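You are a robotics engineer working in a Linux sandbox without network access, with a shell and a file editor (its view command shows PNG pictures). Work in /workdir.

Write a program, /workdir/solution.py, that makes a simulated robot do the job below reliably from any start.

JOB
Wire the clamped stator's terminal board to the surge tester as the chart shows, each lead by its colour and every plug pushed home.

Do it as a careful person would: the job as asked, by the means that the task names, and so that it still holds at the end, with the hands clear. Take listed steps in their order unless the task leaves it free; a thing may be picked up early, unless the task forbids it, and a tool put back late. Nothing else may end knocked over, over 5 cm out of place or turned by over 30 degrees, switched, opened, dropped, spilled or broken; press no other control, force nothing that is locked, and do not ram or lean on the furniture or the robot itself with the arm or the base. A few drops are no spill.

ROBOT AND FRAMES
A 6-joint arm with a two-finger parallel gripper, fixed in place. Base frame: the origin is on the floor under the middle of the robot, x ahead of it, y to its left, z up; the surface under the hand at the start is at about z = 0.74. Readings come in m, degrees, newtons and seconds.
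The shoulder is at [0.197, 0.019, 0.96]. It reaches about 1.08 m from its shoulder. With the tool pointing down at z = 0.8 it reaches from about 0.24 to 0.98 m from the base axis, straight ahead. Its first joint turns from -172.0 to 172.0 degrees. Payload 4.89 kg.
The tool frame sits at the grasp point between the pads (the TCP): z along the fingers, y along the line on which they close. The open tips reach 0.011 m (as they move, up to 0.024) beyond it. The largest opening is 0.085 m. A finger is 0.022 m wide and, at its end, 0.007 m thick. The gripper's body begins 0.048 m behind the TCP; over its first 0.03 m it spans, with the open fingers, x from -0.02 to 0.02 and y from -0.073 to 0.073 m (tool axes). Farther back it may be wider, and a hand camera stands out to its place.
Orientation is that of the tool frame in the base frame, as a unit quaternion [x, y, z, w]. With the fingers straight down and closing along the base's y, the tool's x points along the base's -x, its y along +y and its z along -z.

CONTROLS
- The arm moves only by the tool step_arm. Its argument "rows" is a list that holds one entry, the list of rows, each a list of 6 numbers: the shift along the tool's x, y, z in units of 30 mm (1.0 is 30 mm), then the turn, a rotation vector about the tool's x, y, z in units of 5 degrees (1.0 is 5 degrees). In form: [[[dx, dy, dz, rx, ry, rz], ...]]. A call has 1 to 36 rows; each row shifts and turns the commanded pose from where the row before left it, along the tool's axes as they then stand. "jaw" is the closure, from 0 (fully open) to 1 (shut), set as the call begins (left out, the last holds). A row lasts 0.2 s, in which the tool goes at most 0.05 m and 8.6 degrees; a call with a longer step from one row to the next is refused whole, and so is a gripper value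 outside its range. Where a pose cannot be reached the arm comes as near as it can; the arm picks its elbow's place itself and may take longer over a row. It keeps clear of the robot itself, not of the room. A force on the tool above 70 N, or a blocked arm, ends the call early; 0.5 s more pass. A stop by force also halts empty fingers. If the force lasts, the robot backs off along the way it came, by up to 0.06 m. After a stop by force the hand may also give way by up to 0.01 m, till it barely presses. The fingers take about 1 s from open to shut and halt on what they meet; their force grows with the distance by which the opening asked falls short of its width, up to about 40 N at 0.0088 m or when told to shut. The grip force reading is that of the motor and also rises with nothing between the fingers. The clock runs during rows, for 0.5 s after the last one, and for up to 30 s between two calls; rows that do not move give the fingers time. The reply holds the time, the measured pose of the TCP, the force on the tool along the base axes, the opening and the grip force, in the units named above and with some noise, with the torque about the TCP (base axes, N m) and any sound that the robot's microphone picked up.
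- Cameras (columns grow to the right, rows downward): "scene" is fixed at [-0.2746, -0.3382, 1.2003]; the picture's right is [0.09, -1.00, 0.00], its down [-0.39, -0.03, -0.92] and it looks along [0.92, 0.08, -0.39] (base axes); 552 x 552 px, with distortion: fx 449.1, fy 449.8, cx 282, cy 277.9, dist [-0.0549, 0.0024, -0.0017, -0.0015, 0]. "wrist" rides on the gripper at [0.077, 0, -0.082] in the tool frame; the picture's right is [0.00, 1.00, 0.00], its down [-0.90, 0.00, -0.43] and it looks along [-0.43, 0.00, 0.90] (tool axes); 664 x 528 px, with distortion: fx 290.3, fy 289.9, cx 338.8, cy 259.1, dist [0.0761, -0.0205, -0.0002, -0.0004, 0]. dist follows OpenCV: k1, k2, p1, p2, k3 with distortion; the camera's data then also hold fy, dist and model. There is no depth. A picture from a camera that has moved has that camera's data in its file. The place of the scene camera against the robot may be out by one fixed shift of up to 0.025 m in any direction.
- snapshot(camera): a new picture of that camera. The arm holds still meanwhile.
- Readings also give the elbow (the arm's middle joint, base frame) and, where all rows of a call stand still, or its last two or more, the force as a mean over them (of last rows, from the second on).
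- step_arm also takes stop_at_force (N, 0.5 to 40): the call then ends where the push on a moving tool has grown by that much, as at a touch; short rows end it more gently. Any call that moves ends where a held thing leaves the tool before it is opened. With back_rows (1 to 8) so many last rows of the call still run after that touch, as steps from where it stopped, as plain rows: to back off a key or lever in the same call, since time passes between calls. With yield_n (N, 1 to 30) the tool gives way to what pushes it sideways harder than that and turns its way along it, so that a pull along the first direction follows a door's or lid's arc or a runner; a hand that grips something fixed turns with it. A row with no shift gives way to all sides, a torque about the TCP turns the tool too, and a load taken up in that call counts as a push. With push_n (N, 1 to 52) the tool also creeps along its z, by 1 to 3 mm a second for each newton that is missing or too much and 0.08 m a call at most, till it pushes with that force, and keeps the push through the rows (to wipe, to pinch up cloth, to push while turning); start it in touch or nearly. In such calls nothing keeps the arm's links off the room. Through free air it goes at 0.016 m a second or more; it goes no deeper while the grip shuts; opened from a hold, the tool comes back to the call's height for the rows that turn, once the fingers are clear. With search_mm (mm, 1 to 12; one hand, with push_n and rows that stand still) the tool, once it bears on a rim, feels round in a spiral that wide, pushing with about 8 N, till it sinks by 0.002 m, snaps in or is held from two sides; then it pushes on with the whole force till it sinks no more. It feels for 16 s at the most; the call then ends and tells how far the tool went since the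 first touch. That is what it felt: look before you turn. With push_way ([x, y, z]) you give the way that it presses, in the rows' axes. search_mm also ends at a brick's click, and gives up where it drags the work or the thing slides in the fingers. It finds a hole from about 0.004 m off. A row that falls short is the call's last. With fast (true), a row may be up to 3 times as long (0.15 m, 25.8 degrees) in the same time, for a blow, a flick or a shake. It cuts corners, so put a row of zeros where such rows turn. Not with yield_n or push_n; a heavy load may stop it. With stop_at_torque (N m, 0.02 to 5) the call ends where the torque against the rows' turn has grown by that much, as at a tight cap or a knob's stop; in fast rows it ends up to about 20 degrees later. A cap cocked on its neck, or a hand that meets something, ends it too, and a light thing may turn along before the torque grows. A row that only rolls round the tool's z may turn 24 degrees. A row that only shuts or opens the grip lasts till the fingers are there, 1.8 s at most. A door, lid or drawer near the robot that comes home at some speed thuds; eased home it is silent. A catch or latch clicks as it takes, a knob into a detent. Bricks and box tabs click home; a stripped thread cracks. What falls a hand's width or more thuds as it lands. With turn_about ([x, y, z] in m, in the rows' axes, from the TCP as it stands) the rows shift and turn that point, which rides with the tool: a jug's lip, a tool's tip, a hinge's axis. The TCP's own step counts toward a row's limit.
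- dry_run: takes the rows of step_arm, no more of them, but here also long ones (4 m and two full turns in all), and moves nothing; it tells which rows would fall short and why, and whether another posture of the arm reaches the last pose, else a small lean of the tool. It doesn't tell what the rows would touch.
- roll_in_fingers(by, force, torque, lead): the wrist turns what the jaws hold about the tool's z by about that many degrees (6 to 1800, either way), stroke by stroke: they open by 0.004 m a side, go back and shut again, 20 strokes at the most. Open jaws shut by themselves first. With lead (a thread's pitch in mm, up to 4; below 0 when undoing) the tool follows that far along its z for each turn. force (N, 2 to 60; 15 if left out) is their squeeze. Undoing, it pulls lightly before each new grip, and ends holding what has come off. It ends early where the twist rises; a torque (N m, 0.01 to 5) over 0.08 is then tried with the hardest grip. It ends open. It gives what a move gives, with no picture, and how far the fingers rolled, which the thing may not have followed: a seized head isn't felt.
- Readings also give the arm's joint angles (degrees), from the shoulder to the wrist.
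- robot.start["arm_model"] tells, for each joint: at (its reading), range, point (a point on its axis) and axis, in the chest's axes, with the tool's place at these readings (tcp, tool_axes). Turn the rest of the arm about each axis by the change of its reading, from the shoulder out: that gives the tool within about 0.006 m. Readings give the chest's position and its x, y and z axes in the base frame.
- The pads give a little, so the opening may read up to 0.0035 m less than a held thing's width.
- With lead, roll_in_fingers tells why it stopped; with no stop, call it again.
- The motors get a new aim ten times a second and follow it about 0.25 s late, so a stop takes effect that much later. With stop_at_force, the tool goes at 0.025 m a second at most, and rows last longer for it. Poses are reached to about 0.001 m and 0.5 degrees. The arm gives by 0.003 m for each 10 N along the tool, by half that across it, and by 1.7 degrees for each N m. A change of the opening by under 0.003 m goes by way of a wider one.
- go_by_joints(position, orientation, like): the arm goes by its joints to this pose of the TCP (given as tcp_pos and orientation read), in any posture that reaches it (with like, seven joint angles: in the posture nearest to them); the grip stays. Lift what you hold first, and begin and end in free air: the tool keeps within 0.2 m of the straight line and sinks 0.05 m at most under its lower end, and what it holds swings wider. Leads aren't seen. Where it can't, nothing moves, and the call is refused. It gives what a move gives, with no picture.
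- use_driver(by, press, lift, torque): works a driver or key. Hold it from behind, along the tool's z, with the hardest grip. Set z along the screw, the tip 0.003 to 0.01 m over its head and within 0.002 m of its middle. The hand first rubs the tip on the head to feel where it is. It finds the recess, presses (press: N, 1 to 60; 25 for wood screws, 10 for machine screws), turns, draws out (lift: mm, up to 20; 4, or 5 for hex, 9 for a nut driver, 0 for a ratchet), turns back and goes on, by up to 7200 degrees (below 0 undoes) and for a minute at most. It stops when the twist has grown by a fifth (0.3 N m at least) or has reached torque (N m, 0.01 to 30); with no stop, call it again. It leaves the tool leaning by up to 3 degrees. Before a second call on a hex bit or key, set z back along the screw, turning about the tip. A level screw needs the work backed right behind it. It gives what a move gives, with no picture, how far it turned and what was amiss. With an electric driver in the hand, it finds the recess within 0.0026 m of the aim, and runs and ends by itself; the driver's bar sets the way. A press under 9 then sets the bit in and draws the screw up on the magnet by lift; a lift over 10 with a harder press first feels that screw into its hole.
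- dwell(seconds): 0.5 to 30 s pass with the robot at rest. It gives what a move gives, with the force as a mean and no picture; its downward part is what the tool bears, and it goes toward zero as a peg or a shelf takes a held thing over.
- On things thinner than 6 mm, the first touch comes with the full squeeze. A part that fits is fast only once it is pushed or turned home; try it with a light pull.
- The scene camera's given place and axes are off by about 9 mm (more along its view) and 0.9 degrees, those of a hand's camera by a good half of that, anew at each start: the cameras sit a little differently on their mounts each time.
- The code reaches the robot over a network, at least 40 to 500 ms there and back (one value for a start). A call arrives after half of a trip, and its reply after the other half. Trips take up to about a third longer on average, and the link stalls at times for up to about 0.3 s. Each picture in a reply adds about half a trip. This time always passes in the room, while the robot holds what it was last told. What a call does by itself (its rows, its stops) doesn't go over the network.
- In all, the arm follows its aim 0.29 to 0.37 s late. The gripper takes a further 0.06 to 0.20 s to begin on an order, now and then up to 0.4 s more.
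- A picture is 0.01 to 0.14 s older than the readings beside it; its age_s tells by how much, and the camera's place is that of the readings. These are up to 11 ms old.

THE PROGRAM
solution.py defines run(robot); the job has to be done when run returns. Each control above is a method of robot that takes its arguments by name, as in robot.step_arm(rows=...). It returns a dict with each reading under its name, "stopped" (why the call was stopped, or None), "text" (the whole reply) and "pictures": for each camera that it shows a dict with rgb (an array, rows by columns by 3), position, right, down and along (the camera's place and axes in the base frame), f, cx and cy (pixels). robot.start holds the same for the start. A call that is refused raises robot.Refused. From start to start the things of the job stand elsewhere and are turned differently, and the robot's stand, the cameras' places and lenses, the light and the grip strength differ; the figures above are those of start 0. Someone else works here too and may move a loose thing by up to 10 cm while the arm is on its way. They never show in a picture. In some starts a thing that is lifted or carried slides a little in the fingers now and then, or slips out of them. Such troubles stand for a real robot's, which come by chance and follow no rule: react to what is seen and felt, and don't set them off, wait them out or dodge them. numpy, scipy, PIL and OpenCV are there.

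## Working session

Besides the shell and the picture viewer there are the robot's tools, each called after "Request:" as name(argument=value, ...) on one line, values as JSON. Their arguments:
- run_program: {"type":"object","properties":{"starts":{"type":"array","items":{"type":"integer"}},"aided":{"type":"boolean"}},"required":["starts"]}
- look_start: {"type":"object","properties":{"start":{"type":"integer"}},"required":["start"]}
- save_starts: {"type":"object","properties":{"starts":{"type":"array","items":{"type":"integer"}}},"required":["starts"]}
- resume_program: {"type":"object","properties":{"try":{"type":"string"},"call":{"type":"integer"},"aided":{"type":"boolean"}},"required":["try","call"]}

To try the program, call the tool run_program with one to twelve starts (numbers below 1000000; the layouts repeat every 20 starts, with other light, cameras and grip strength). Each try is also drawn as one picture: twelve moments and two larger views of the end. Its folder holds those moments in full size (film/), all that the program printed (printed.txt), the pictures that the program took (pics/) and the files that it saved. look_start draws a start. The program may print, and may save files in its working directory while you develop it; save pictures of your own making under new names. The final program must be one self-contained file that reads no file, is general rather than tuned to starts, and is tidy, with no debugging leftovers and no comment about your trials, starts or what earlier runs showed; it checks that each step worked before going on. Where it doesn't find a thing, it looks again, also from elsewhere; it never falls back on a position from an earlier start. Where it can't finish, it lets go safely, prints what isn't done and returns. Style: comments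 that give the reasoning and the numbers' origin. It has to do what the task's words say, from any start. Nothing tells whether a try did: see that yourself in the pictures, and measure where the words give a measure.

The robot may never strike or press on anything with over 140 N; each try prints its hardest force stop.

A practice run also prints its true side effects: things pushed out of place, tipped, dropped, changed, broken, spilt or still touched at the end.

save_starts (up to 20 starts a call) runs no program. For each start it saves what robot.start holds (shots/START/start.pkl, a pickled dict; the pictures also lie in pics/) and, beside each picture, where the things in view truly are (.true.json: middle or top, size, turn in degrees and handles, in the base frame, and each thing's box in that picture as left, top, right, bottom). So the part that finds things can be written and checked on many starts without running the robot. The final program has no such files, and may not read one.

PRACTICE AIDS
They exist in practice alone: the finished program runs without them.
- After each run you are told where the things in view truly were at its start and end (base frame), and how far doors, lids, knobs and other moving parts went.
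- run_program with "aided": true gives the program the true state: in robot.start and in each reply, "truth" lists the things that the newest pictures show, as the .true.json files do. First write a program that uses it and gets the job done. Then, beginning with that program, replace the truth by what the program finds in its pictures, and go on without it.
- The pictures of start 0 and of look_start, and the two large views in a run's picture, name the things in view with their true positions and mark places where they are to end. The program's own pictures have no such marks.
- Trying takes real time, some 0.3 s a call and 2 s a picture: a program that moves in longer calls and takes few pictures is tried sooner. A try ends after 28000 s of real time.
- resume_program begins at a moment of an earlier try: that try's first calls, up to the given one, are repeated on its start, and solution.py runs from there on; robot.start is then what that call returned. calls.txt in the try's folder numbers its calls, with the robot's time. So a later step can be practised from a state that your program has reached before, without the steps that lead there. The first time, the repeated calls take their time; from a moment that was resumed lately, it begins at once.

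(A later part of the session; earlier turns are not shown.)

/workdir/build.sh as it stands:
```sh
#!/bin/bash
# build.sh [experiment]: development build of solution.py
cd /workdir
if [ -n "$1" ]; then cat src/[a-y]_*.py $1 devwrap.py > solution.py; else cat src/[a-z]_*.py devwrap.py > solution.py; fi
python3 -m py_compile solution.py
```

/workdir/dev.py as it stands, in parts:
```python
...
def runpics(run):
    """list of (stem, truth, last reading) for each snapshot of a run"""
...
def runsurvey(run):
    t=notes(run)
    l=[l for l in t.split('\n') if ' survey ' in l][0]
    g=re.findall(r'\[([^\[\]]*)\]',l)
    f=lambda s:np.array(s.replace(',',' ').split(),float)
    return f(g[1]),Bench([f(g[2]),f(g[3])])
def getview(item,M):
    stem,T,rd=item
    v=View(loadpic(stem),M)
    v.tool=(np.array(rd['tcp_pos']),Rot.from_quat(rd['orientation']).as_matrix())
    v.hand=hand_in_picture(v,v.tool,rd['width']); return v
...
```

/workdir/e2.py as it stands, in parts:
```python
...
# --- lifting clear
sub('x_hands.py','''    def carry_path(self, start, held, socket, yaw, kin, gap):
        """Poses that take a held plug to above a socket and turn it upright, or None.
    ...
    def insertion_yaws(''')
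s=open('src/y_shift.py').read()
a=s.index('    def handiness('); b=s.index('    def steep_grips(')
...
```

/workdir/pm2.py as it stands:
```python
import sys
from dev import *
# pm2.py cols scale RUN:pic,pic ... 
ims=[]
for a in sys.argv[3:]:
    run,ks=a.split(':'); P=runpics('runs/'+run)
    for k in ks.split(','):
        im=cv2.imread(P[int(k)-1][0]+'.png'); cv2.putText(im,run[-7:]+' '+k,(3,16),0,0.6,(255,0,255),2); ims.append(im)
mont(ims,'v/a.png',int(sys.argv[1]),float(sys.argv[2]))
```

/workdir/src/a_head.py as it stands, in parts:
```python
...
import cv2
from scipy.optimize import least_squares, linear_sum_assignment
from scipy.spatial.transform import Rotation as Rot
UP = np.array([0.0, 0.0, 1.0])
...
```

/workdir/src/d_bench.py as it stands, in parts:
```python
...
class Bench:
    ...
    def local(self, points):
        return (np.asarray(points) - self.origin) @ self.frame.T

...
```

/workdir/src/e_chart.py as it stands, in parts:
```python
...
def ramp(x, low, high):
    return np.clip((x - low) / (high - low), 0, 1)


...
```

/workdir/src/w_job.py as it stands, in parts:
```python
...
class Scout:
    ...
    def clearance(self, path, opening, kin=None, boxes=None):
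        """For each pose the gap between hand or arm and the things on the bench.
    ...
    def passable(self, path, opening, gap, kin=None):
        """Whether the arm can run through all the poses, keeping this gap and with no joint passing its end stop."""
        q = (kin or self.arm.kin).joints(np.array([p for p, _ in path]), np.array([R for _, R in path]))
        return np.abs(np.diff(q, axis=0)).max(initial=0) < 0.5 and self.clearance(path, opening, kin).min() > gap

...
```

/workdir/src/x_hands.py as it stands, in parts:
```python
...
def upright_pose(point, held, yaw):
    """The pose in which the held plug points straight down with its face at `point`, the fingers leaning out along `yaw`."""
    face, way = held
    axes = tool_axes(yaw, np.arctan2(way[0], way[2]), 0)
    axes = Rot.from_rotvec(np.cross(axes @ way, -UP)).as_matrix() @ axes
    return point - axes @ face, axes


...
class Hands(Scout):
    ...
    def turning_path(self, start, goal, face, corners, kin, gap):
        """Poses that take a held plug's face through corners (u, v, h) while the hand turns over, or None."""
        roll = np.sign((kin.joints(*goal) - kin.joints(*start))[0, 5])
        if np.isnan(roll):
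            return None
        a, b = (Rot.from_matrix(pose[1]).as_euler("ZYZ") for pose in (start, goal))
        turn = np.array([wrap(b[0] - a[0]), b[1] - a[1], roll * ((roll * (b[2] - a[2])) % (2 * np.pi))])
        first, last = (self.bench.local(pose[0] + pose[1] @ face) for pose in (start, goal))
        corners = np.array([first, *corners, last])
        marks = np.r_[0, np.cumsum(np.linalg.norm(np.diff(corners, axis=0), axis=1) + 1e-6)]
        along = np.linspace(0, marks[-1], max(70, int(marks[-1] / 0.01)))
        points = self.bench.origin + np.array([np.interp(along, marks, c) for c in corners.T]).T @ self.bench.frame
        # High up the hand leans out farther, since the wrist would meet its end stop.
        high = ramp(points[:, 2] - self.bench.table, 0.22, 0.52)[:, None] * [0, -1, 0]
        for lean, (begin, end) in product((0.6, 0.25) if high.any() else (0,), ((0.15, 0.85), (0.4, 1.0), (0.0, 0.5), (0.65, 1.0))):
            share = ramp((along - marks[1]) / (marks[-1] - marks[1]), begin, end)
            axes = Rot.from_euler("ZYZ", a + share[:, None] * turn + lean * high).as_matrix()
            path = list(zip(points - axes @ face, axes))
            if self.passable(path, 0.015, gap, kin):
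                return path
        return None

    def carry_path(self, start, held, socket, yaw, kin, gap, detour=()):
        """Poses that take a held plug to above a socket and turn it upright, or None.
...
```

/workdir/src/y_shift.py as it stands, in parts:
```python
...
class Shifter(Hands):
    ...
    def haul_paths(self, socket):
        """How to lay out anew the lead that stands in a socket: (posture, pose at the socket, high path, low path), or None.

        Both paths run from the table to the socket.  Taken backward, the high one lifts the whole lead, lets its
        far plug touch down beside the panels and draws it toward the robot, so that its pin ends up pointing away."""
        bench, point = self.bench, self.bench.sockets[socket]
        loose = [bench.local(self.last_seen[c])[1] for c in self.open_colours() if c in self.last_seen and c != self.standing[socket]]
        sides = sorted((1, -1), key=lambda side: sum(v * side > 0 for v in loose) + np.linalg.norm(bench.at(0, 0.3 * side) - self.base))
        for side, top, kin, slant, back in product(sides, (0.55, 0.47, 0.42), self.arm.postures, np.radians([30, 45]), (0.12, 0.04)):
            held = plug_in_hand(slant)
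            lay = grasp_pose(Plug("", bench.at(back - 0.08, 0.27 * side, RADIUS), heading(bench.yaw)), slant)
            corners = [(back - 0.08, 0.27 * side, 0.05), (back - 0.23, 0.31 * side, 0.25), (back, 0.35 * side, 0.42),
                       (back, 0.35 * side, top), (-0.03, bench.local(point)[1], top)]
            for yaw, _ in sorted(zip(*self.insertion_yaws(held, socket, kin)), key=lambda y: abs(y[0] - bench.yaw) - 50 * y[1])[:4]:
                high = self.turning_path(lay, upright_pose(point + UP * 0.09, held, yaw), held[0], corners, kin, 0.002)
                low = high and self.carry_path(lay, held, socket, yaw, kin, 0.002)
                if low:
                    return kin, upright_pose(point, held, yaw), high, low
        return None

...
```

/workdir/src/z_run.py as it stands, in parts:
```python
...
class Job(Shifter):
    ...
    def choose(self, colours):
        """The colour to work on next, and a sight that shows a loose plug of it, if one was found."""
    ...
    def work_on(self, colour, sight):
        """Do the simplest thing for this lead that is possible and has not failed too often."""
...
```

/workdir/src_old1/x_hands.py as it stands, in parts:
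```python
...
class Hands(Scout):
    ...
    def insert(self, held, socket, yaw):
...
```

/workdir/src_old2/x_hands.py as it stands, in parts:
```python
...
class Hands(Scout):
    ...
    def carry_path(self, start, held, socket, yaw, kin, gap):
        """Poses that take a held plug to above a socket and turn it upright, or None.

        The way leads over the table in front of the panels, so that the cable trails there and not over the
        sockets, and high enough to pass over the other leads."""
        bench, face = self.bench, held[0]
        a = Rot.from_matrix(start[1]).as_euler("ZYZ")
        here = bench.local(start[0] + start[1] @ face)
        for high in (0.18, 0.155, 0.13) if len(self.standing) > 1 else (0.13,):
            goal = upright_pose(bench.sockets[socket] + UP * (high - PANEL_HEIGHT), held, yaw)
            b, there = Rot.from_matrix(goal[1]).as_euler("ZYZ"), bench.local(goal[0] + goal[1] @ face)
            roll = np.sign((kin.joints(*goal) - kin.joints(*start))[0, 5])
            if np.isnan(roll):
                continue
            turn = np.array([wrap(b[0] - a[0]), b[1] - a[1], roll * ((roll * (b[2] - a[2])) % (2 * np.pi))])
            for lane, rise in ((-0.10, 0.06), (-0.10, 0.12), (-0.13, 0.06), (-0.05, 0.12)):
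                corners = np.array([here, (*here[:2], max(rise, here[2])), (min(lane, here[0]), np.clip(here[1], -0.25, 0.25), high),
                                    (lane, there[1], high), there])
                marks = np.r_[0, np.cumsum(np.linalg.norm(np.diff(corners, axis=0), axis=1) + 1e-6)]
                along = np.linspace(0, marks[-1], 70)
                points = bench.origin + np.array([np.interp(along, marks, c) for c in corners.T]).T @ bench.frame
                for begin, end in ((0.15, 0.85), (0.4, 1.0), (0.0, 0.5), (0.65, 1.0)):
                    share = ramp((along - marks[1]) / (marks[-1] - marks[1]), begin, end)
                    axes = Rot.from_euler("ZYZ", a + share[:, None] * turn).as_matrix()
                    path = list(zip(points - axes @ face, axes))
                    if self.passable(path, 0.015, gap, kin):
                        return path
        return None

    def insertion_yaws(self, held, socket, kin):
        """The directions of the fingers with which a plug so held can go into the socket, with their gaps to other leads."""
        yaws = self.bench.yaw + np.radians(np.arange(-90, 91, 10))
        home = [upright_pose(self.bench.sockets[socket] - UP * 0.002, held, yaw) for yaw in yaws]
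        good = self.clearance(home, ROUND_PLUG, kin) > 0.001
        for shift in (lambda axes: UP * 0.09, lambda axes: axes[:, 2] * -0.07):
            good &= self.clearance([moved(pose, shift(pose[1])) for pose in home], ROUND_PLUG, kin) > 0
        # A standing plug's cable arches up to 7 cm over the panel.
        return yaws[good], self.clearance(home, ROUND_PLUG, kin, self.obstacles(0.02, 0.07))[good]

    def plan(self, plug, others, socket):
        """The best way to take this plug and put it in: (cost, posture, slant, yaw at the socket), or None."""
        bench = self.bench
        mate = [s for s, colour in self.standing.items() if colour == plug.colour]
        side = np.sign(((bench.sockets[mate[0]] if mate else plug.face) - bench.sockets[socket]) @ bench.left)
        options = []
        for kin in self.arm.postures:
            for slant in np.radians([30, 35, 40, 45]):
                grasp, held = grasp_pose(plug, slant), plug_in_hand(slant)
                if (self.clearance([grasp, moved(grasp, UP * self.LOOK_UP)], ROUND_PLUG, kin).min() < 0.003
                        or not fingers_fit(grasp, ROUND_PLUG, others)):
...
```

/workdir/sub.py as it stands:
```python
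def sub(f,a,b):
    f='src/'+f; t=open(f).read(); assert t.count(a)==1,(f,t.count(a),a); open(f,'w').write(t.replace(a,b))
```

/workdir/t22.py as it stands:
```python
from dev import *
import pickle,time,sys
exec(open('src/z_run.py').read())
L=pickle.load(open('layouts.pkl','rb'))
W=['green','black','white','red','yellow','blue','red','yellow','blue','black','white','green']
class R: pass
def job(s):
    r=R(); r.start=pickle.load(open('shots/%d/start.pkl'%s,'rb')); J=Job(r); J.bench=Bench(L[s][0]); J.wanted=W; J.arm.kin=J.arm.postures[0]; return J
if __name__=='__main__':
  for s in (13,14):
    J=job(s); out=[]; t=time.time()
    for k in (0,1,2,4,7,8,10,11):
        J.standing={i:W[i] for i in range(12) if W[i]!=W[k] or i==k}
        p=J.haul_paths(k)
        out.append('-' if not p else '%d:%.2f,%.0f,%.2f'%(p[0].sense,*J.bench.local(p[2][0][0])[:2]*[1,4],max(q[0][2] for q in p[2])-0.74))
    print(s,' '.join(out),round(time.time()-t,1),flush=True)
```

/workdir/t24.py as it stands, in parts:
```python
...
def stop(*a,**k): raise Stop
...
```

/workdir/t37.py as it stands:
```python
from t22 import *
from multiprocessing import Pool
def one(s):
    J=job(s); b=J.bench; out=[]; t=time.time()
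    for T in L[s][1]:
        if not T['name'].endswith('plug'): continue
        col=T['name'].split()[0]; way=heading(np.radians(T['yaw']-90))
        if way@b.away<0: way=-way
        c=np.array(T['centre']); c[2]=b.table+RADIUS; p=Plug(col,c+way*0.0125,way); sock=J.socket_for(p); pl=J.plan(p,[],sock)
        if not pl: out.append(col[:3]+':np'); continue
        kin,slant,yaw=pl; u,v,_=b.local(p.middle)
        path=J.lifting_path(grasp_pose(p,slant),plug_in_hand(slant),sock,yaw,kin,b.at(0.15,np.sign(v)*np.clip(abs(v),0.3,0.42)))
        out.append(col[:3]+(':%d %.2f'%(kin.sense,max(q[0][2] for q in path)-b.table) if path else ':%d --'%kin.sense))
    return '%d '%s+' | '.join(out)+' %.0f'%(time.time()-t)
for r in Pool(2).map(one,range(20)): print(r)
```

```bash
cd /workdir && cat > e3.py <<'EOF'
from sub import sub
sub('a_head.py','from scipy.optimize import least_squares','from scipy.ndimage import minimum_filter\nfrom scipy.optimize import least_squares')
sub('x_hands.py','''        # High up the hand leans out farther, since the wrist would meet its end stop.
        high = ramp(points[:, 2] - self.bench.table, 0.22, 0.52)[:, None] * [0, -1, 0]
        for lean, (begin, end) in product((0.6, 0.25) if high.any() else (0,), ((0.15, 0.85), (0.4, 1.0), (0.0, 0.5), (0.65, 1.0))):
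            share = ramp((along - marks[1]) / (marks[-1] - marks[1]), begin, end)
            axes = Rot.from_euler("ZYZ", a + share[:, None] * turn + lean * high).as_matrix()
            path = list(zip(points - axes @ face, axes))
            if self.passable(path, 0.015, gap, kin):
                return path
        return None
''','''        for begin, end in ((0.15, 0.85), (0.4, 1.0), (0.0, 0.5), (0.65, 1.0)):
            angles = a + ramp((along - marks[1]) / (marks[-1] - marks[1]), begin, end)[:, None] * turn
            if corners[:, 2].max() > 0.3:
                angles += self.steering(points, angles, face, kin, gap)
            axes = Rot.from_euler("ZYZ", angles).as_matrix()
            path = list(zip(points - axes @ face, axes))
            if self.passable(path, 0.015, gap, kin):
                return path
        return None

    def steering(self, points, angles, face, kin, gap):
        """The least changes of the hand's yaw and lean that keep a high path within the arm's reach and end stops.

        It is the cheapest way through a grid of such changes, which is searched at every fifth point."""
        changes = np.stack(np.meshgrid(np.arange(-7, 8) * 0.17, np.arange(-8, 3) * 0.15, [0], indexing="ij"), -1)[:, :, 0]
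        size = np.linalg.norm(changes, axis=-1)
        keys, tables = np.linspace(0, len(points) - 1, len(points) // 5).astype(int), [np.where(size, np.inf, 0)]
        for k in keys[1:]:
            axes = Rot.from_euler("ZYZ", angles[k] + changes.reshape(-1, 3)).as_matrix()
            gaps = self.clearance(list(zip(points[k] - axes @ face, axes)), 0.015, kin).reshape(size.shape)
            tables.append(minimum_filter(tables[-1], 3, mode="nearest") + np.where(gaps > gap, size + 3 * (gaps < 0.01), np.inf))
            if np.isinf(tables[-1].min()):
                return 0
        way = [np.zeros(3)]
        for table in tables[-2::-1]:
            way.insert(0, changes.reshape(-1, 3)[np.where(np.abs(changes - way[0]).max(-1) < 0.2, table, np.inf).argmin()])
        return np.array([np.interp(np.arange(len(points)), keys, column) for column in np.transpose(way)]).T
''')
EOF
python3 e3.py && cat dev.py | head -30 && time python3 t37.py
```

```text
import json,glob,os,sys
for f in sorted(glob.glob('/workdir/src/[a-y]_*.py')): exec(compile(open(f).read(),f,'exec'))
np.set_printoptions(precision=4,suppress=True,linewidth=200)
def loadpic(stem):
    d=json.load(open(stem+'.json')); d['rgb']=cv2.imread(stem+'.png')[:,:,::-1].copy(); return d
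def save(name,rgb,scale=1):
    if scale!=1: rgb=cv2.resize(rgb,None,fx=scale,fy=scale,interpolation=cv2.INTER_CUBIC)
    cv2.imwrite(name,rgb[:,:,::-1] if rgb.ndim==3 else rgb)
from mont import mont
import re
def runpics(run):
    """list of (stem, truth, last reading) for each snapshot of a run"""
    stems=[f[:-4] for f in sorted(glob.glob(run+'/pics/*.png')) if '/000_' not in f]
    out=[];last=None;rd=None
    for l in open(run+'/log.jsonl'):
        r=json.loads(l)
        if r.get('truth') is not None: last=r['truth']
        if 'tcp_pos' in r: rd=r
        if r['name']=='snapshot' and len(out)<len(stems): out.append((stems[len(out)],last,rd))
    return out
def notes(run):
    return open(run+('/notes.txt' if os.path.exists(run+'/notes.txt') else '/printed.txt')).read()
def note(*a): pass
def runsurvey(run):
    t=notes(run)
    l=[l for l in t.split('\n') if ' survey ' in l][0]
    g=re.findall(r'\[([^\[\]]*)\]',l)
    f=lambda s:np.array(s.replace(',',' ').split(),float)
    return f(g[1]),Bench([f(g[2]),f(g[3])])
def getview(item,M):
0 red:-1 0.60 | red:-1 0.60 | yel:-1 0.62 | yel:-1 0.62 | blu:-1 0.60 | bla:-1 0.62 | bla:-1 0.62 | whi:1 0.63 | whi:1 0.62 | gre:-1 0.62 19
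1 red:-1 0.61 | red:-1 0.61 | yel:-1 0.62 | yel:-1 0.62 | blu:-1 0.61 | blu:-1 0.60 | bla:-1 0.62 | bla:-1 0.61 | whi:np | whi:np 6
2 red:-1 0.61 | red:-1 0.61 | yel:np | yel:-1 0.62 | blu:-1 0.61 | blu:-1 0.61 | bla:-1 0.61 | bla:-1 0.61 | whi:1 0.62 | whi:-1 0.60 6
3 red:-1 0.61 | red:-1 0.61 | yel:np | yel:-1 0.62 | blu:-1 0.61 | blu:-1 0.61 | bla:-1 0.62 | bla:-1 0.62 | whi:1 0.62 | whi:1 0.62 8
4 red:-1 0.61 | red:-1 0.61 | yel:np | yel:-1 0.62 | blu:-1 0.61 | blu:-1 0.61 | bla:-1 0.62 | bla:-1 0.62 | whi:1 0.62 | whi:1 0.62 13
5 red:np | red:-1 0.61 | yel:np | yel:-1 0.61 | blu:-1 0.61 | blu:-1 0.61 | bla:-1 0.62 | bla:-1 0.62 | whi:1 0.62 | whi:1 0.62 7
6 red:1 0.63 | red:1 0.63 | yel:np | yel:-1 0.62 | blu:-1 0.61 | blu:-1 0.62 | bla:-1 0.61 | bla:-1 0.61 | whi:1 0.62 | whi:1 0.62 5
7 red:-1 0.61 | red:-1 0.61 | yel:np | yel:-1 0.62 | blu:-1 0.61 | blu:-1 0.61 | bla:-1 0.62 | bla:-1 0.62 | whi:np | whi:1 0.62 4
8 red:-1 0.61 | red:-1 0.61 | yel:np | yel:np | blu:-1 0.61 | blu:-1 0.61 | bla:-1 0.62 | bla:-1 0.62 | whi:1 0.62 | whi:1 0.62 4
9 red:-1 0.61 | red:-1 0.62 | yel:np | yel:-1 0.62 | blu:-1 0.62 | blu:np | bla:np | bla:np | whi:1 0.62 | whi:1 0.62 7
10 red:-1 0.61 | red:-1 0.61 | yel:-1 0.62 | yel:-1 0.62 | blu:-1 0.62 | blu:np | bla:-1 0.61 | bla:-1 0.61 | whi:1 0.62 | whi:1 0.62 7
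11 red:-1 0.61 | red:-1 0.61 | yel:np | yel:-1 0.62 | blu:-1 0.61 | blu:np | bla:-1 0.61 | bla:-1 0.62 | whi:1 0.62 | whi:1 0.62 6
12 red:-1 0.61 | red:-1 0.61 | yel:-1 0.62 | blu:-1 0.61 | blu:-1 0.60 | bla:-1 0.62 | bla:-1 0.62 | whi:-1 0.61 | whi:-1 0.61 | gre:-1 0.62 5
13 red:-1 0.62 | red:-1 0.62 | yel:np | yel:np | blu:-1 0.62 | blu:np | bla:-1 0.61 | bla:-1 0.61 | whi:-1 0.61 | whi:-1 0.61 4
14 red:-1 0.61 | red:-1 0.61 | yel:np | yel:-1 0.62 | blu:-1 0.60 | blu:-1 0.61 | bla:-1 0.62 | bla:np | whi:-1 0.60 | whi:-1 0.60 8
15 red:1 0.62 | red:1 0.62 | yel:np | yel:-1 0.61 | blu:-1 0.60 | blu:np | bla:-1 0.62 | bla:-1 0.62 | whi:np | whi:np 3
16 red:-1 0.61 | red:-1 0.61 | yel:-1 0.62 | yel:-1 0.62 | blu:-1 0.62 | blu:np | bla:-1 0.61 | bla:-1 0.61 | whi:-1 0.61 | whi:-1 0.62 6
17 red:-1 0.61 | red:-1 0.61 | yel:np | yel:np | blu:-1 0.61 | blu:-1 0.61 | bla:np | bla:np | whi:1 0.62 | whi:1 0.62 4
18 red:-1 0.61 | red:1 0.63 | yel:np | blu:-1 0.61 | blu:-1 0.61 | bla:-1 0.62 | bla:-1 0.62 | whi:-1 0.61 | whi:-1 0.61 | gre:-1 0.62 4
19 red:np | red:np | blu:-1 0.61 | blu:-1 0.61 | bla:-1 0.62 | bla:-1 0.62 | whi:np | whi:np | gre:-1 0.62 | gre:-1 0.62 4
real	1m7.922s
user	1m55.334s
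sys	0m12.859s
```

```bash
cd /workdir && cat > e4.py <<'EOF'
from sub import sub
sub('y_shift.py','product(sides, (0.55, 0.47, 0.42), self.arm.postures, np.radians([30, 45]), (0.12, 0.04))','product(sides, (0.68, 0.55), self.arm.postures, np.radians([30, 45]), (0.12, 0.04))')
sub('y_shift.py','''[:4]:
                high = self.turning_path(lay, upright_pose(point + UP * 0.09, held, yaw), held[0], corners, kin, 0.002)
                low = high and self.carry_path(lay, held, socket, yaw, kin, 0.002)
                if low:
''','''[:3]:
                low = self.carry_path(lay, held, socket, yaw, kin, 0.002)
                high = low and self.turning_path(lay, upright_pose(point + UP * 0.09, held, yaw), held[0], corners, kin, 0.002)
                if high:
''')
EOF
python3 e4.py && sed -i 's/for s in (13,14):/for s in (13,14,17,9,1,0):/' t22.py && time python3 t22.py
```

```text
13 -1:0.01,1,0.69 -1:0.01,1,0.69 -1:0.01,1,0.70 -1:0.01,1,0.69 -1:-0.07,1,0.70 -1:0.01,1,0.69 -1:0.01,1,0.69 -1:0.01,1,0.70 25.4
14 -1:0.01,1,0.69 -1:0.01,1,0.69 -1:0.01,1,0.69 -1:0.01,1,0.69 -1:0.01,1,0.70 -1:0.01,1,0.69 -1:0.01,1,0.70 -1:0.01,1,0.70 75.8
17 -1:0.01,1,0.69 -1:0.01,1,0.69 -1:0.01,1,0.69 -1:0.01,1,0.69 -1:-0.07,1,0.70 -1:0.01,1,0.70 -1:0.01,1,0.70 -1:0.01,1,0.70 46.9
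9 -1:0.01,1,0.69 -1:0.01,1,0.69 -1:0.01,1,0.69 -1:0.01,1,0.69 -1:0.01,-1,0.70 -1:0.01,-1,0.69 -1:0.01,-1,0.70 -1:0.01,-1,0.69 36.7
1 -1:0.01,-1,0.69 -1:0.01,-1,0.70 -1:0.01,-1,0.70 -1:0.01,-1,0.70 -1:0.01,-1,0.70 -1:0.01,-1,0.70 -1:0.01,-1,0.70 -1:0.01,-1,0.70 7.7
0 -1:0.01,-1,0.69 -1:0.01,-1,0.70 -1:0.01,-1,0.70 -1:0.01,-1,0.70 -1:0.01,-1,0.69 -1:0.01,-1,0.69 -1:0.01,-1,0.69 -1:0.01,-1,0.69 7.3
real	3m20.954s
user	3m8.190s
sys	0m3.935s
```

```bash
cd /workdir && cat src/f_plugs.py
```

```text
# ---------------------------------------------------------------- plugs

# A plug as measured in close pictures, along its axis from the body's front face.
PIN, BODY, BOOT, RADIUS, PIN_RADIUS = 0.016, 0.032, 0.010, 0.0075, 0.002
LEAD = 0.45    # length of a cable
HOLD = 0.023   # how far behind the face the pads hold a plug, so that the finger tips stay 8 mm off the panel


class Plug:
    """Middle of the body's front face and the way the pin points."""

    def __init__(self, colour, face, way, quality=0.0):
        self.colour, self.face, self.way, self.quality = colour, np.array(face, float), unit(way), quality
        self.middle = self.at(-BODY / 2)

    def at(self, along):
        return self.face + self.way * along

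    def gap(self, points):
        """Distance of points from the pin, the body and the boot."""
        along = (points - self.face) @ self.way
        off = np.linalg.norm(points - self.face - along[..., None] * self.way, axis=-1)
        return np.min([np.hypot(np.maximum(off - radius, 0), along - np.clip(along, low, high))
                       for low, high, radius in ((0, PIN, PIN_RADIUS), (-BODY, 0, RADIUS), (-BODY - BOOT, 0, 0.004))], axis=0)


class TopView:
    """A picture laid out on a level plane in the bench's frame, with each cell's likeness to the leads' colours."""

    CELL = 0.0015

    def __init__(self, view, bench, height, middle, reach):
        self.view, self.bench, self.height = view, bench, height
        steps = np.arange(-reach, reach, self.CELL)
        self.corner = bench.local(middle)[:2] - reach
        u, v = np.meshgrid(self.corner[0] + reach + steps, self.corner[1] + reach + steps, indexing="ij")
        self.points = bench.origin + np.dstack([u, v, np.full_like(u, height)]) @ bench.frame
        uv = view.project(self.points)
        self.rgb = sample(view.rgb, uv)
        self.seen = view.inside(uv) & (sample(view.hand, uv) == 0) & ~bench.hides(view.pos, self.points)
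        # The ground's brightness: a median over 6 cm, in which the thin leads do not count.
        grey = self.rgb.mean(2).astype(np.uint8)
        grey[~self.seen] = np.median(grey[self.seen]) if self.seen.any() else 0
        self.ground = cv2.medianBlur(grey, 41).astype(np.float32) + 1
        self.like = (likeness(self.rgb, self.ground) * self.seen[..., None]).astype(np.float32)

    def read(self, layer, points):
        cells = (self.bench.local(points)[..., :2] - self.corner) / self.CELL
        return sample(np.ascontiguousarray(layer, np.float32), cells[..., ::-1])

    def rough_plugs(self, colour):
        """Poses in which a plug of this colour may lie in the plane, best first."""
        like = np.ascontiguousarray(self.like[..., COLOURS.index(colour)])
        thick = cv2.filter2D(like, -1, disc_kernel(0, 0.0055, self.CELL))
        around = cv2.filter2D(like, -1, disc_kernel(0.020, 0.025, self.CELL))
        middles = self.points[(thick > 0.55) & (around < 0.5) & (thick > cv2.dilate(thick, np.ones((5, 5))) - 0.12)]
        if len(middles) == 0:
            return []
        middles = middles[::len(middles) // 1500 + 1]
        tint = np.log(self.rgb.astype(np.float32) + 10)
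        brass = tint[..., :2].min(2) - tint[..., 2]
        angles = np.radians(np.arange(0, 360, 10))
        ways = np.c_[np.cos(angles), np.sin(angles), 0 * angles]

        def mean(layer, along, across):
            """Mean over spots given in mm from the body's middle, for every middle and every way."""
            a, b = (m.reshape(-1, 1, 1) / 1000 for m in np.meshgrid(along, across))
            return self.read(layer, middles[:, None, None] + a * ways + b * np.cross(UP, ways)).mean(1)

        body = mean(like, (-13, -8, -3, 3, 8, 13), (-4.5, 0, 4.5))
        # The twin may lie right beside it, so one free side is nearly enough.
        sides = [0.6 * mean(like, (-12, 0, 12), (12.5 * s,)) + 0.6 * mean(like, (-23, 23), (7 * s,)) for s in (-1, 1)]
        beside = 0.7 * np.minimum(*sides) + 0.3 * np.maximum(*sides)
        tail = mean(like, (-23, -27), (0,)) - mean(like, (37, 40), (0,))
        pin = np.clip(mean(brass, (24, 27, 30), (0,)) - mean(brass, (24, 27, 30), (-6, 6)), -0.1, 0.4)
        score = body - beside + 0.25 * tail + pin
        best = [(i, score[i].argmax()) for i in np.argsort(-score.max(1)) if score[i].max() > 0.9]
        return [Plug(colour, middles[i] + ways[k] * BODY / 2, ways[k], score[i, k]) for i, k in best]

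    def plugs(self, colour):
        """The plugs of this colour that lie in the plane, and things that may be plugs but did not fit well."""
        tried, fits = [], []
        for rough in self.rough_plugs(colour):
            if len(tried) < 10 and not (any(p.quality > 0.9 and p.gap(rough.middle) < 0.005 for _, p in fits) or any(
                    np.linalg.norm(t.middle - rough.middle) < 0.005 and t.way @ rough.way > 0.99 for t in tried)):
                tried.append(rough)
                fits.append((rough, fit_lying(self.view, rough)))
        sure, doubtful = [], []
        for rough, plug in sorted(fits, key=lambda f: -f[1].quality - 0.3 * f[0].quality):
            if any(p.gap(plug.middle) < 0.005 for p in sure + doubtful):
                continue
            if plug.quality > 0.75 and plug.quality + rough.quality > 1.85:
                sure.append(plug)
            elif rough.quality > 1.1 and plug.quality + rough.quality > 1.7:
                doubtful.append(rough)
        return sure, doubtful

    def trace(self, plug):
        """Points 6 mm apart along the cable from a plug's boot on, as far as its colour can be followed."""
        like = np.ascontiguousarray(self.like[..., COLOURS.index(plug.colour)])
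        points, angle = [np.r_[plug.at(-BODY - BOOT)[:2], self.bench.table + self.height]], bearing(-plug.way)
        turns, blind, known = np.linspace(-0.6, 0.6, 13), 0, 1
        while len(points) < 55 and blind < 4:
            ways = np.array([heading(angle + t) for t in turns])
            ahead = self.read(like, points[-1] + ways[:, None] * np.array([0.003, 0.006, 0.009, 0.012])[:, None]).mean(1)
            k = (ahead - 0.2 * np.abs(turns)).argmax()
            angle += turns[k]
            points.append(points[-1] + 0.006 * heading(angle))
            # Under another lead the cable may be out of sight for longer.
            if ahead[k] > 0.15:
                blind, known = 0, len(points)
            else:
                blind += 0.3 if self.read(self.like, points[-1]).max() > 0.6 else 1
        return np.array(points[:known])

    def covers(self, plug, colours, length):
        """How often leads of these other colours pass over the cable, from this plug on for that length."""
        line = self.trace(plug)[:int(length / 0.006)]
        if len(line) < 3 or not colours:
            return 0
        fine = np.array([np.interp(np.arange(0, len(line) - 1, 0.2), np.arange(len(line)), c) for c in line.T]).T
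        across = np.cross(UP, unit(np.gradient(fine, axis=0)))[:, None] * np.linspace(-0.002, 0.002, 5)[:, None]
        like = self.read(self.like, fine[:, None] + across)
        own = like[..., COLOURS.index(plug.colour)].max(1)
        other = like[:, 2, [COLOURS.index(c) for c in colours]].max(1)
        hidden = (own < 0.5 * np.median(own)) & (other > 0.4)
        return int(np.sum(np.diff(np.flatnonzero(hidden), prepend=-9) > 4))

    def flanks(self, plug):
        """How much it looks as if another lead's cable ran so close along the plug that the pads would pinch it too.

        There it hides under the plug's curve, so it is looked for on straight lines both ahead of and behind the body."""
        offset, slope, along = np.meshgrid(np.linspace(-0.012, 0.012, 17), np.linspace(-0.6, 0.6, 17),
                                           np.r_[0.025:0.042:0.004, -0.033:-0.012:0.005], indexing="ij")
        points = plug.at(-HOLD) + along[..., None] * plug.way + (offset + slope * along)[..., None] * np.cross(UP, plug.way)
        like = self.read(self.like, points)
        return np.delete(np.minimum(like[:, :, :5].mean(2), like[:, :, 5:].mean(2)), COLOURS.index(plug.colour), -1).max()

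    def clutter(self, points, radius, but=None):
        """How surely some lead, other than of the colour `but`, lies within the radius of each place."""
        like = self.like[..., [colour != but for colour in COLOURS]].max(2)
        return ramp(self.read(cv2.dilate(like, (disc_kernel(0, radius, self.CELL) > 0).astype(np.uint8)), points), 0.35, 0.75)


# The outline as rows of (place along the axis, radius, rounding, way the end faces or 0 for a side, angle from the middle).
OUTLINE = np.array([(-s, RADIUS, 0, 0, a) for s in np.linspace(0.003, BODY - 0.004, 6) for a in (-90, 90)]
                   + [(s, PIN_RADIUS, 0, 0, a) for s in (0.008, 0.011) for a in (-90, 90)]
                   + [(-BODY - s, 0.0041 - 0.12 * s, 0, 0, a) for s in (0.004, 0.0075) for a in (-90, 90)]
                   + [(-0.0016, RADIUS - 0.0016, 0.0016, 1, a) for a in (-55, -42, -30, 30, 42, 55)]
                   + [(0.003 - BODY, RADIUS - 0.003, 0.003, -1, a) for a in (-80, -65, 65, 80)]
                   + [(PIN - 0.001, 0.0002, 0.001, 1, a) for a in (-20, 0, 20)])


def outline(face, way, eye, table=OUTLINE):
    """Points on the outline of a plug, or of many, as seen from `eye`, and the outward normals there."""
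    def dot(a, b):
        return (a * b).sum(-1, keepdims=True)

    along, radius, rounding, sense, angle = table.T[:, :, None]
    face, way = face[..., None, :], way[..., None, :]
    middle = face + way * along
    near = eye - face - way * dot(eye - face, way)
    distance = np.sqrt(dot(near, near))
    near = near / distance
    # A side's edge is where the sight line grazes it; of a rim, the half shows that reaches farther out.
    angle = np.where(sense == 0, np.sign(angle) * np.arccos(np.minimum(radius / distance, 0.9)), np.radians(angle))
    half = np.where(sense * dot(middle - eye, way) < 0, -1, 1)
    radial = half * near * np.cos(angle) + np.cross(way, near) * np.sin(angle)
    spot = middle + radius * radial
    normal = unit(np.cross(np.cross(way, radial), spot - eye) + 1e-12)
    normal = np.where(sense == 0, radial, normal * np.sign(dot(normal, radial + sense * way)))
    return spot + rounding * normal, normal


def fit_plug(views, guess, doubt, spans=(0.004, 0.0025, 0.0015)):
    """Fit a plug's pose to its edges in the pictures.  `doubt(face, way)` gives further misses that should be zero.

    The quality is the share of outline points that found an edge within 0.5 mm or 0.7 pixels."""
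    across = unit(np.cross(guess.way, UP if abs(guess.way[2]) < 0.9 else heading(0)))
    turns = np.array([across, np.cross(guess.way, across)])

    def pose(x):
        return guess.face + x[:3], unit(guess.way + x[3:5] @ turns)

    x = np.zeros(6)   # shift, turn, and the pixels by which blur and shading move every edge outward
    for span in spans:
        seen = []
        for view in views:
            points, normals = outline(*pose(x), view.pos)
            uv = view.project(points)
            out = view.project(points + 0.001 * normals) - uv
            per_mm = np.linalg.norm(out, axis=1)
            out /= per_mm[:, None] + 1e-9
            steps = np.arange(-1, 1.001, 0.04) * max(span * 1000 * np.median(per_mm), 2.5)
            line = uv[:, None] + out[:, None] * steps[None, :, None]
            change = sample(view.tones, line + 0.5 * out[:, None]) - sample(view.tones, line - 0.5 * out[:, None])
            slope = np.linalg.norm(change, axis=2)
            peak = (slope * np.exp(-0.7 * (steps / steps[-1]) ** 2)).argmax(1)
            weight = np.maximum(slope - 0.6 * slope[np.arange(len(peak)), peak][:, None], 0)
            weight *= np.abs(steps[None] - steps[peak][:, None]) < 1.5
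            edge = uv + out * ((weight * steps).sum(1) / (weight.sum(1) + 1e-9))[:, None]
            use = view.inside(uv, 4) & (slope[np.arange(len(peak)), peak] > 3)
            seen.append((view, edge, out, use, np.maximum(0.7, 0.5 * per_mm)))

        def edge_misses(x):
            return np.concatenate([(((view.project(outline(*pose(x), view.pos)[0]) - edge) * out).sum(1) + x[5]) * use
                                   for view, edge, out, use, _ in seen])

        def misses(x):
            m = edge_misses(x) / 0.35
            return np.r_[np.sign(m) * np.sqrt(4 * np.log1p(m * m / 4)), doubt(*pose(x)), x[5] / 0.2]

        x = least_squares(misses, x, x_scale=[0.001] * 3 + [0.03] * 2 + [0.3], max_nfev=12).x
    good = (np.abs(edge_misses(x)) < np.concatenate([s[4] for s in seen])) & np.concatenate([s[3] for s in seen])
    return Plug(guess.colour, *pose(x), good.mean())


def fit_lying(view, rough):
    """A lying plug's pose from one picture.  Its height is taken as known, since shadows spoil a guess from its size."""
    return fit_plug([view], rough, lambda face, way: [(face - way * BODY / 2 - rough.middle)[2] / 0.0004, (way - rough.way)[2] / 0.02])


# Spots on one side of a held plug, as in OUTLINE, and their weights; a weight below 0 wants no edge there.
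FLANK = np.array([(s / 1000, PIN_RADIUS, 0, 0, 90, 0.7) for s in range(6, 14)]
                 + [(s / 1000, PIN_RADIUS, 0, 0, 90, -0.7) for s in range(18, 22)]
                 + [(-s / 1000, 0.0072, 0, 0, 90, 0.5) for s in range(1, 5)]
                 + [(-BODY - s / 1000, 0.0041 - 0.00012 * s, 0, 0, 90, 0.7) for s in range(4, 10)]
                 + [(-BODY - BOOT - s / 1000, 0.0033, 0, 0, 90, -0.5) for s in range(2, 5)]
                 + [(PIN - 0.002, 0.0001, 0.002, 1, a, 1.5) for a in (0, 30)]
                 + [(-0.0016, RADIUS - 0.0018, 0.0016, 1, a, 1.2) for a in (28, 40, 52, 65)]
                 + [(0.003 - BODY, RADIUS - 0.003, 0.003, -1, a, 0.7) for a in (60, 75)]
                 + [(0.0003 - BODY - BOOT, 0.0025, 0.0003, -1, a, 0.8) for a in (50, 65)])


def plug_between_fingers(sights, held, most_turn=0.72):
    """Face and way in tool axes of the plug in the hand, from pictures (view, tool pose) with different backgrounds.

    Between flat pads a plug can only turn about where they hold it and slide along, so that is searched.  An edge
    counts as far as it shows on both sides of the plug and in every picture, which one of the background does not."""
    pivot, slant = held[0] - held[1] * HOLD, np.arctan2(held[1][0], held[1][2])
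    table = np.vstack([FLANK[:, :5], FLANK[:, :5] * [1, 1, 1, 1, -1]])
    camera, (place, axes) = sights[0]
    best = np.zeros(3)   # turn, slide, and shift sideways with the fingers
    for spans, counts in (((0, 0, 0.002), (1, 1, 41)), ((most_turn, 0.014, 0), (37, 41, 1)), ((0.06, 0.0015, 0.001), (13, 11, 21))):
        tries = np.array([m.ravel() for m in np.meshgrid(*(b + np.linspace(-s, s, c) for b, s, c in zip(best, spans, counts)))]).T
        ways = np.c_[np.sin(slant + tries[:, 0]), 0 * tries[:, 0], np.cos(slant + tries[:, 0])]
        faces = pivot + ways * (HOLD + tries[:, 1:2]) + [0, 1, 0] * tries[:, 2:]
        points, normals = outline(place + faces @ axes.T, ways @ axes.T, camera.pos, table)
        pixels = [camera.project(points + side * normals) for side in (-0.0004, 0.0004)]
        edges = []
        for view, _ in sights:
            inner, outer = (sample(view.tones, uv) for uv in pixels)
            edges.append(np.tanh(np.linalg.norm(outer - inner, axis=2) / (inner + outer + 60).sum(2) / 0.07) ** 0.7)
        edge = (np.min(edges, axis=0) + np.mean(edges, axis=0)) / 2
        score = np.minimum(*np.split(edge, 2, axis=1)) @ FLANK[:, 5] - np.abs(tries) @ (2, 50, 0)
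        k = score.argmax()
        best = tries[k]
    return faces[k], ways[k]
```

```bash
cd /workdir && cat > t39.py <<'EOF'
# offline dry test of the decision code on saved pictures: t39.py RUN pic colours
from t22 import *
import dev
def note(*a): print('   ',*[np.round(x,3) if isinstance(x,(float,np.floating,np.ndarray)) else x for x in a])
dev.note=note
import t22; t22.note=note
class Stop(Exception): pass
def stop(*a,**k): raise Stop
run,k,cols=sys.argv[1],int(sys.argv[2]),sys.argv[3].split(',')
J=job(int(run.split('start')[1])%20); M,b=runsurvey('runs/'+run); J.bench=b; v=getview(runpics('runs/'+run)[k-1],M)
J.standing={i:W[i] for i in range(12) if W[i] not in cols}
if len(sys.argv)>4: J.standing[int(sys.argv[4])]=W[int(sys.argv[4])]
J.look_at=lambda *a,**k:v; J.grip_plug=J.grip_cable=J.reach_standing=stop
sv=np.sign(b.local(v.pos)[1]); J.side=sv
t=time.time()
for n in range(3):
    try: J.work_on(*J.choose(cols))
    except Stop: pass
    except Trouble as e: print(e)
    print(run,k,'t',round(time.time()-t,1))
EOF
(python3 t39.py 016_start37 45 green > o1.txt 2>&1 & python3 t39.py 016_start34 124 yellow > o2.txt 2>&1; wait); cat o1.txt o2.txt; python3 pm2.py 2 1 016_start37:45 016_start34:124
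```

```text
    seen gre 1.00 2.7, gre 1.00 4.4, []
    == green 11 connect 2 0
    == green 11 move_plug 2 0
    move [ 0.154 -0.273  0.007] [ 0.15  -0.36   0.007] -52.686 -0.016 -1 0 0.262 0 True
016_start37 45 t 5.7
    seen gre 1.00 3.6, gre 1.00 4.8, []
    == green 11 connect 2 1
    == green 11 connect 2 1
    == green 11 move_plug 2 1
    move [ 0.154 -0.273  0.007] [ 0.06  -0.33   0.007] -52.686 -0.016 -1 0 0.262 0 True
016_start37 45 t 11.7
    seen gre 1.00 4.5, gre 1.00 5.2, []
    == green 11 connect 2 2
    == green 11 connect 2 2
    == green 11 draw_cable 2 2
    draw 35 [ 0.104 -0.276  0.002] [-0.049 -0.008  0.   ] [ 0.096 -0.313  0.007] -1 0 0.0 -1.0
016_start37 45 t 17.7
    seen yel 1.00 4.4, yel 1.00 2.0, []
    == yellow 7 connect 2 0
    == yellow 7 move_plug 2 0
    move [ 0.032 -0.203  0.007] [ 0.12  -0.27   0.007] 7.241 -0.016 -1 0 0.262 0.26 True
016_start34 124 t 5.7
    seen yel 1.00 4.8, yel 1.00 2.9, []
    == yellow 7 connect 2 1
    == yellow 7 connect 2 1
    == yellow 7 move_plug 2 1
    move [ 0.032 -0.203  0.007] [ 0.15  -0.3    0.007] 7.241 -0.016 -1 0 0.262 0.26 True
016_start34 124 t 12.2
    seen yel 1.00 5.2, yel 1.00 3.8, []
    == yellow 7 connect 2 2
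    == yellow 7 connect 2 2
    == yellow 7 draw_cable 2 2
    draw 24 [-0.076 -0.187  0.002] [-0.077  0.02   0.   ] [-0.078 -0.247  0.007] -1 0.4 0.262 -1.0
016_start34 124 t 18.8
```

View /workdir/v/a.png

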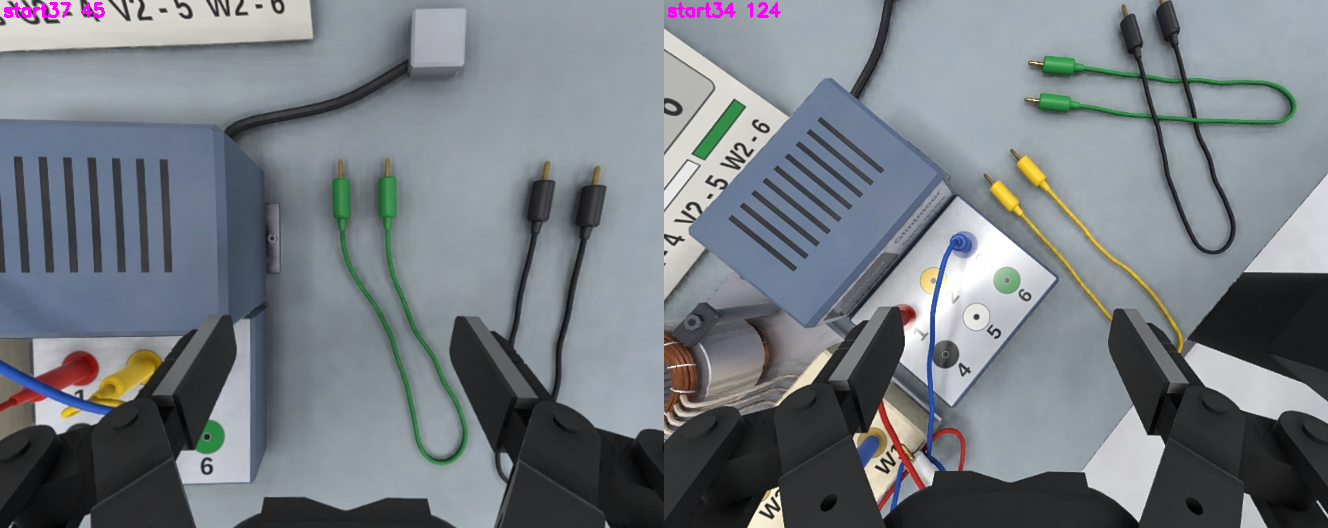

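```bash
cd /workdir && ./build.sh && rm -rf src_old6 && cp -r src src_old6
```

```text
(no output)
```

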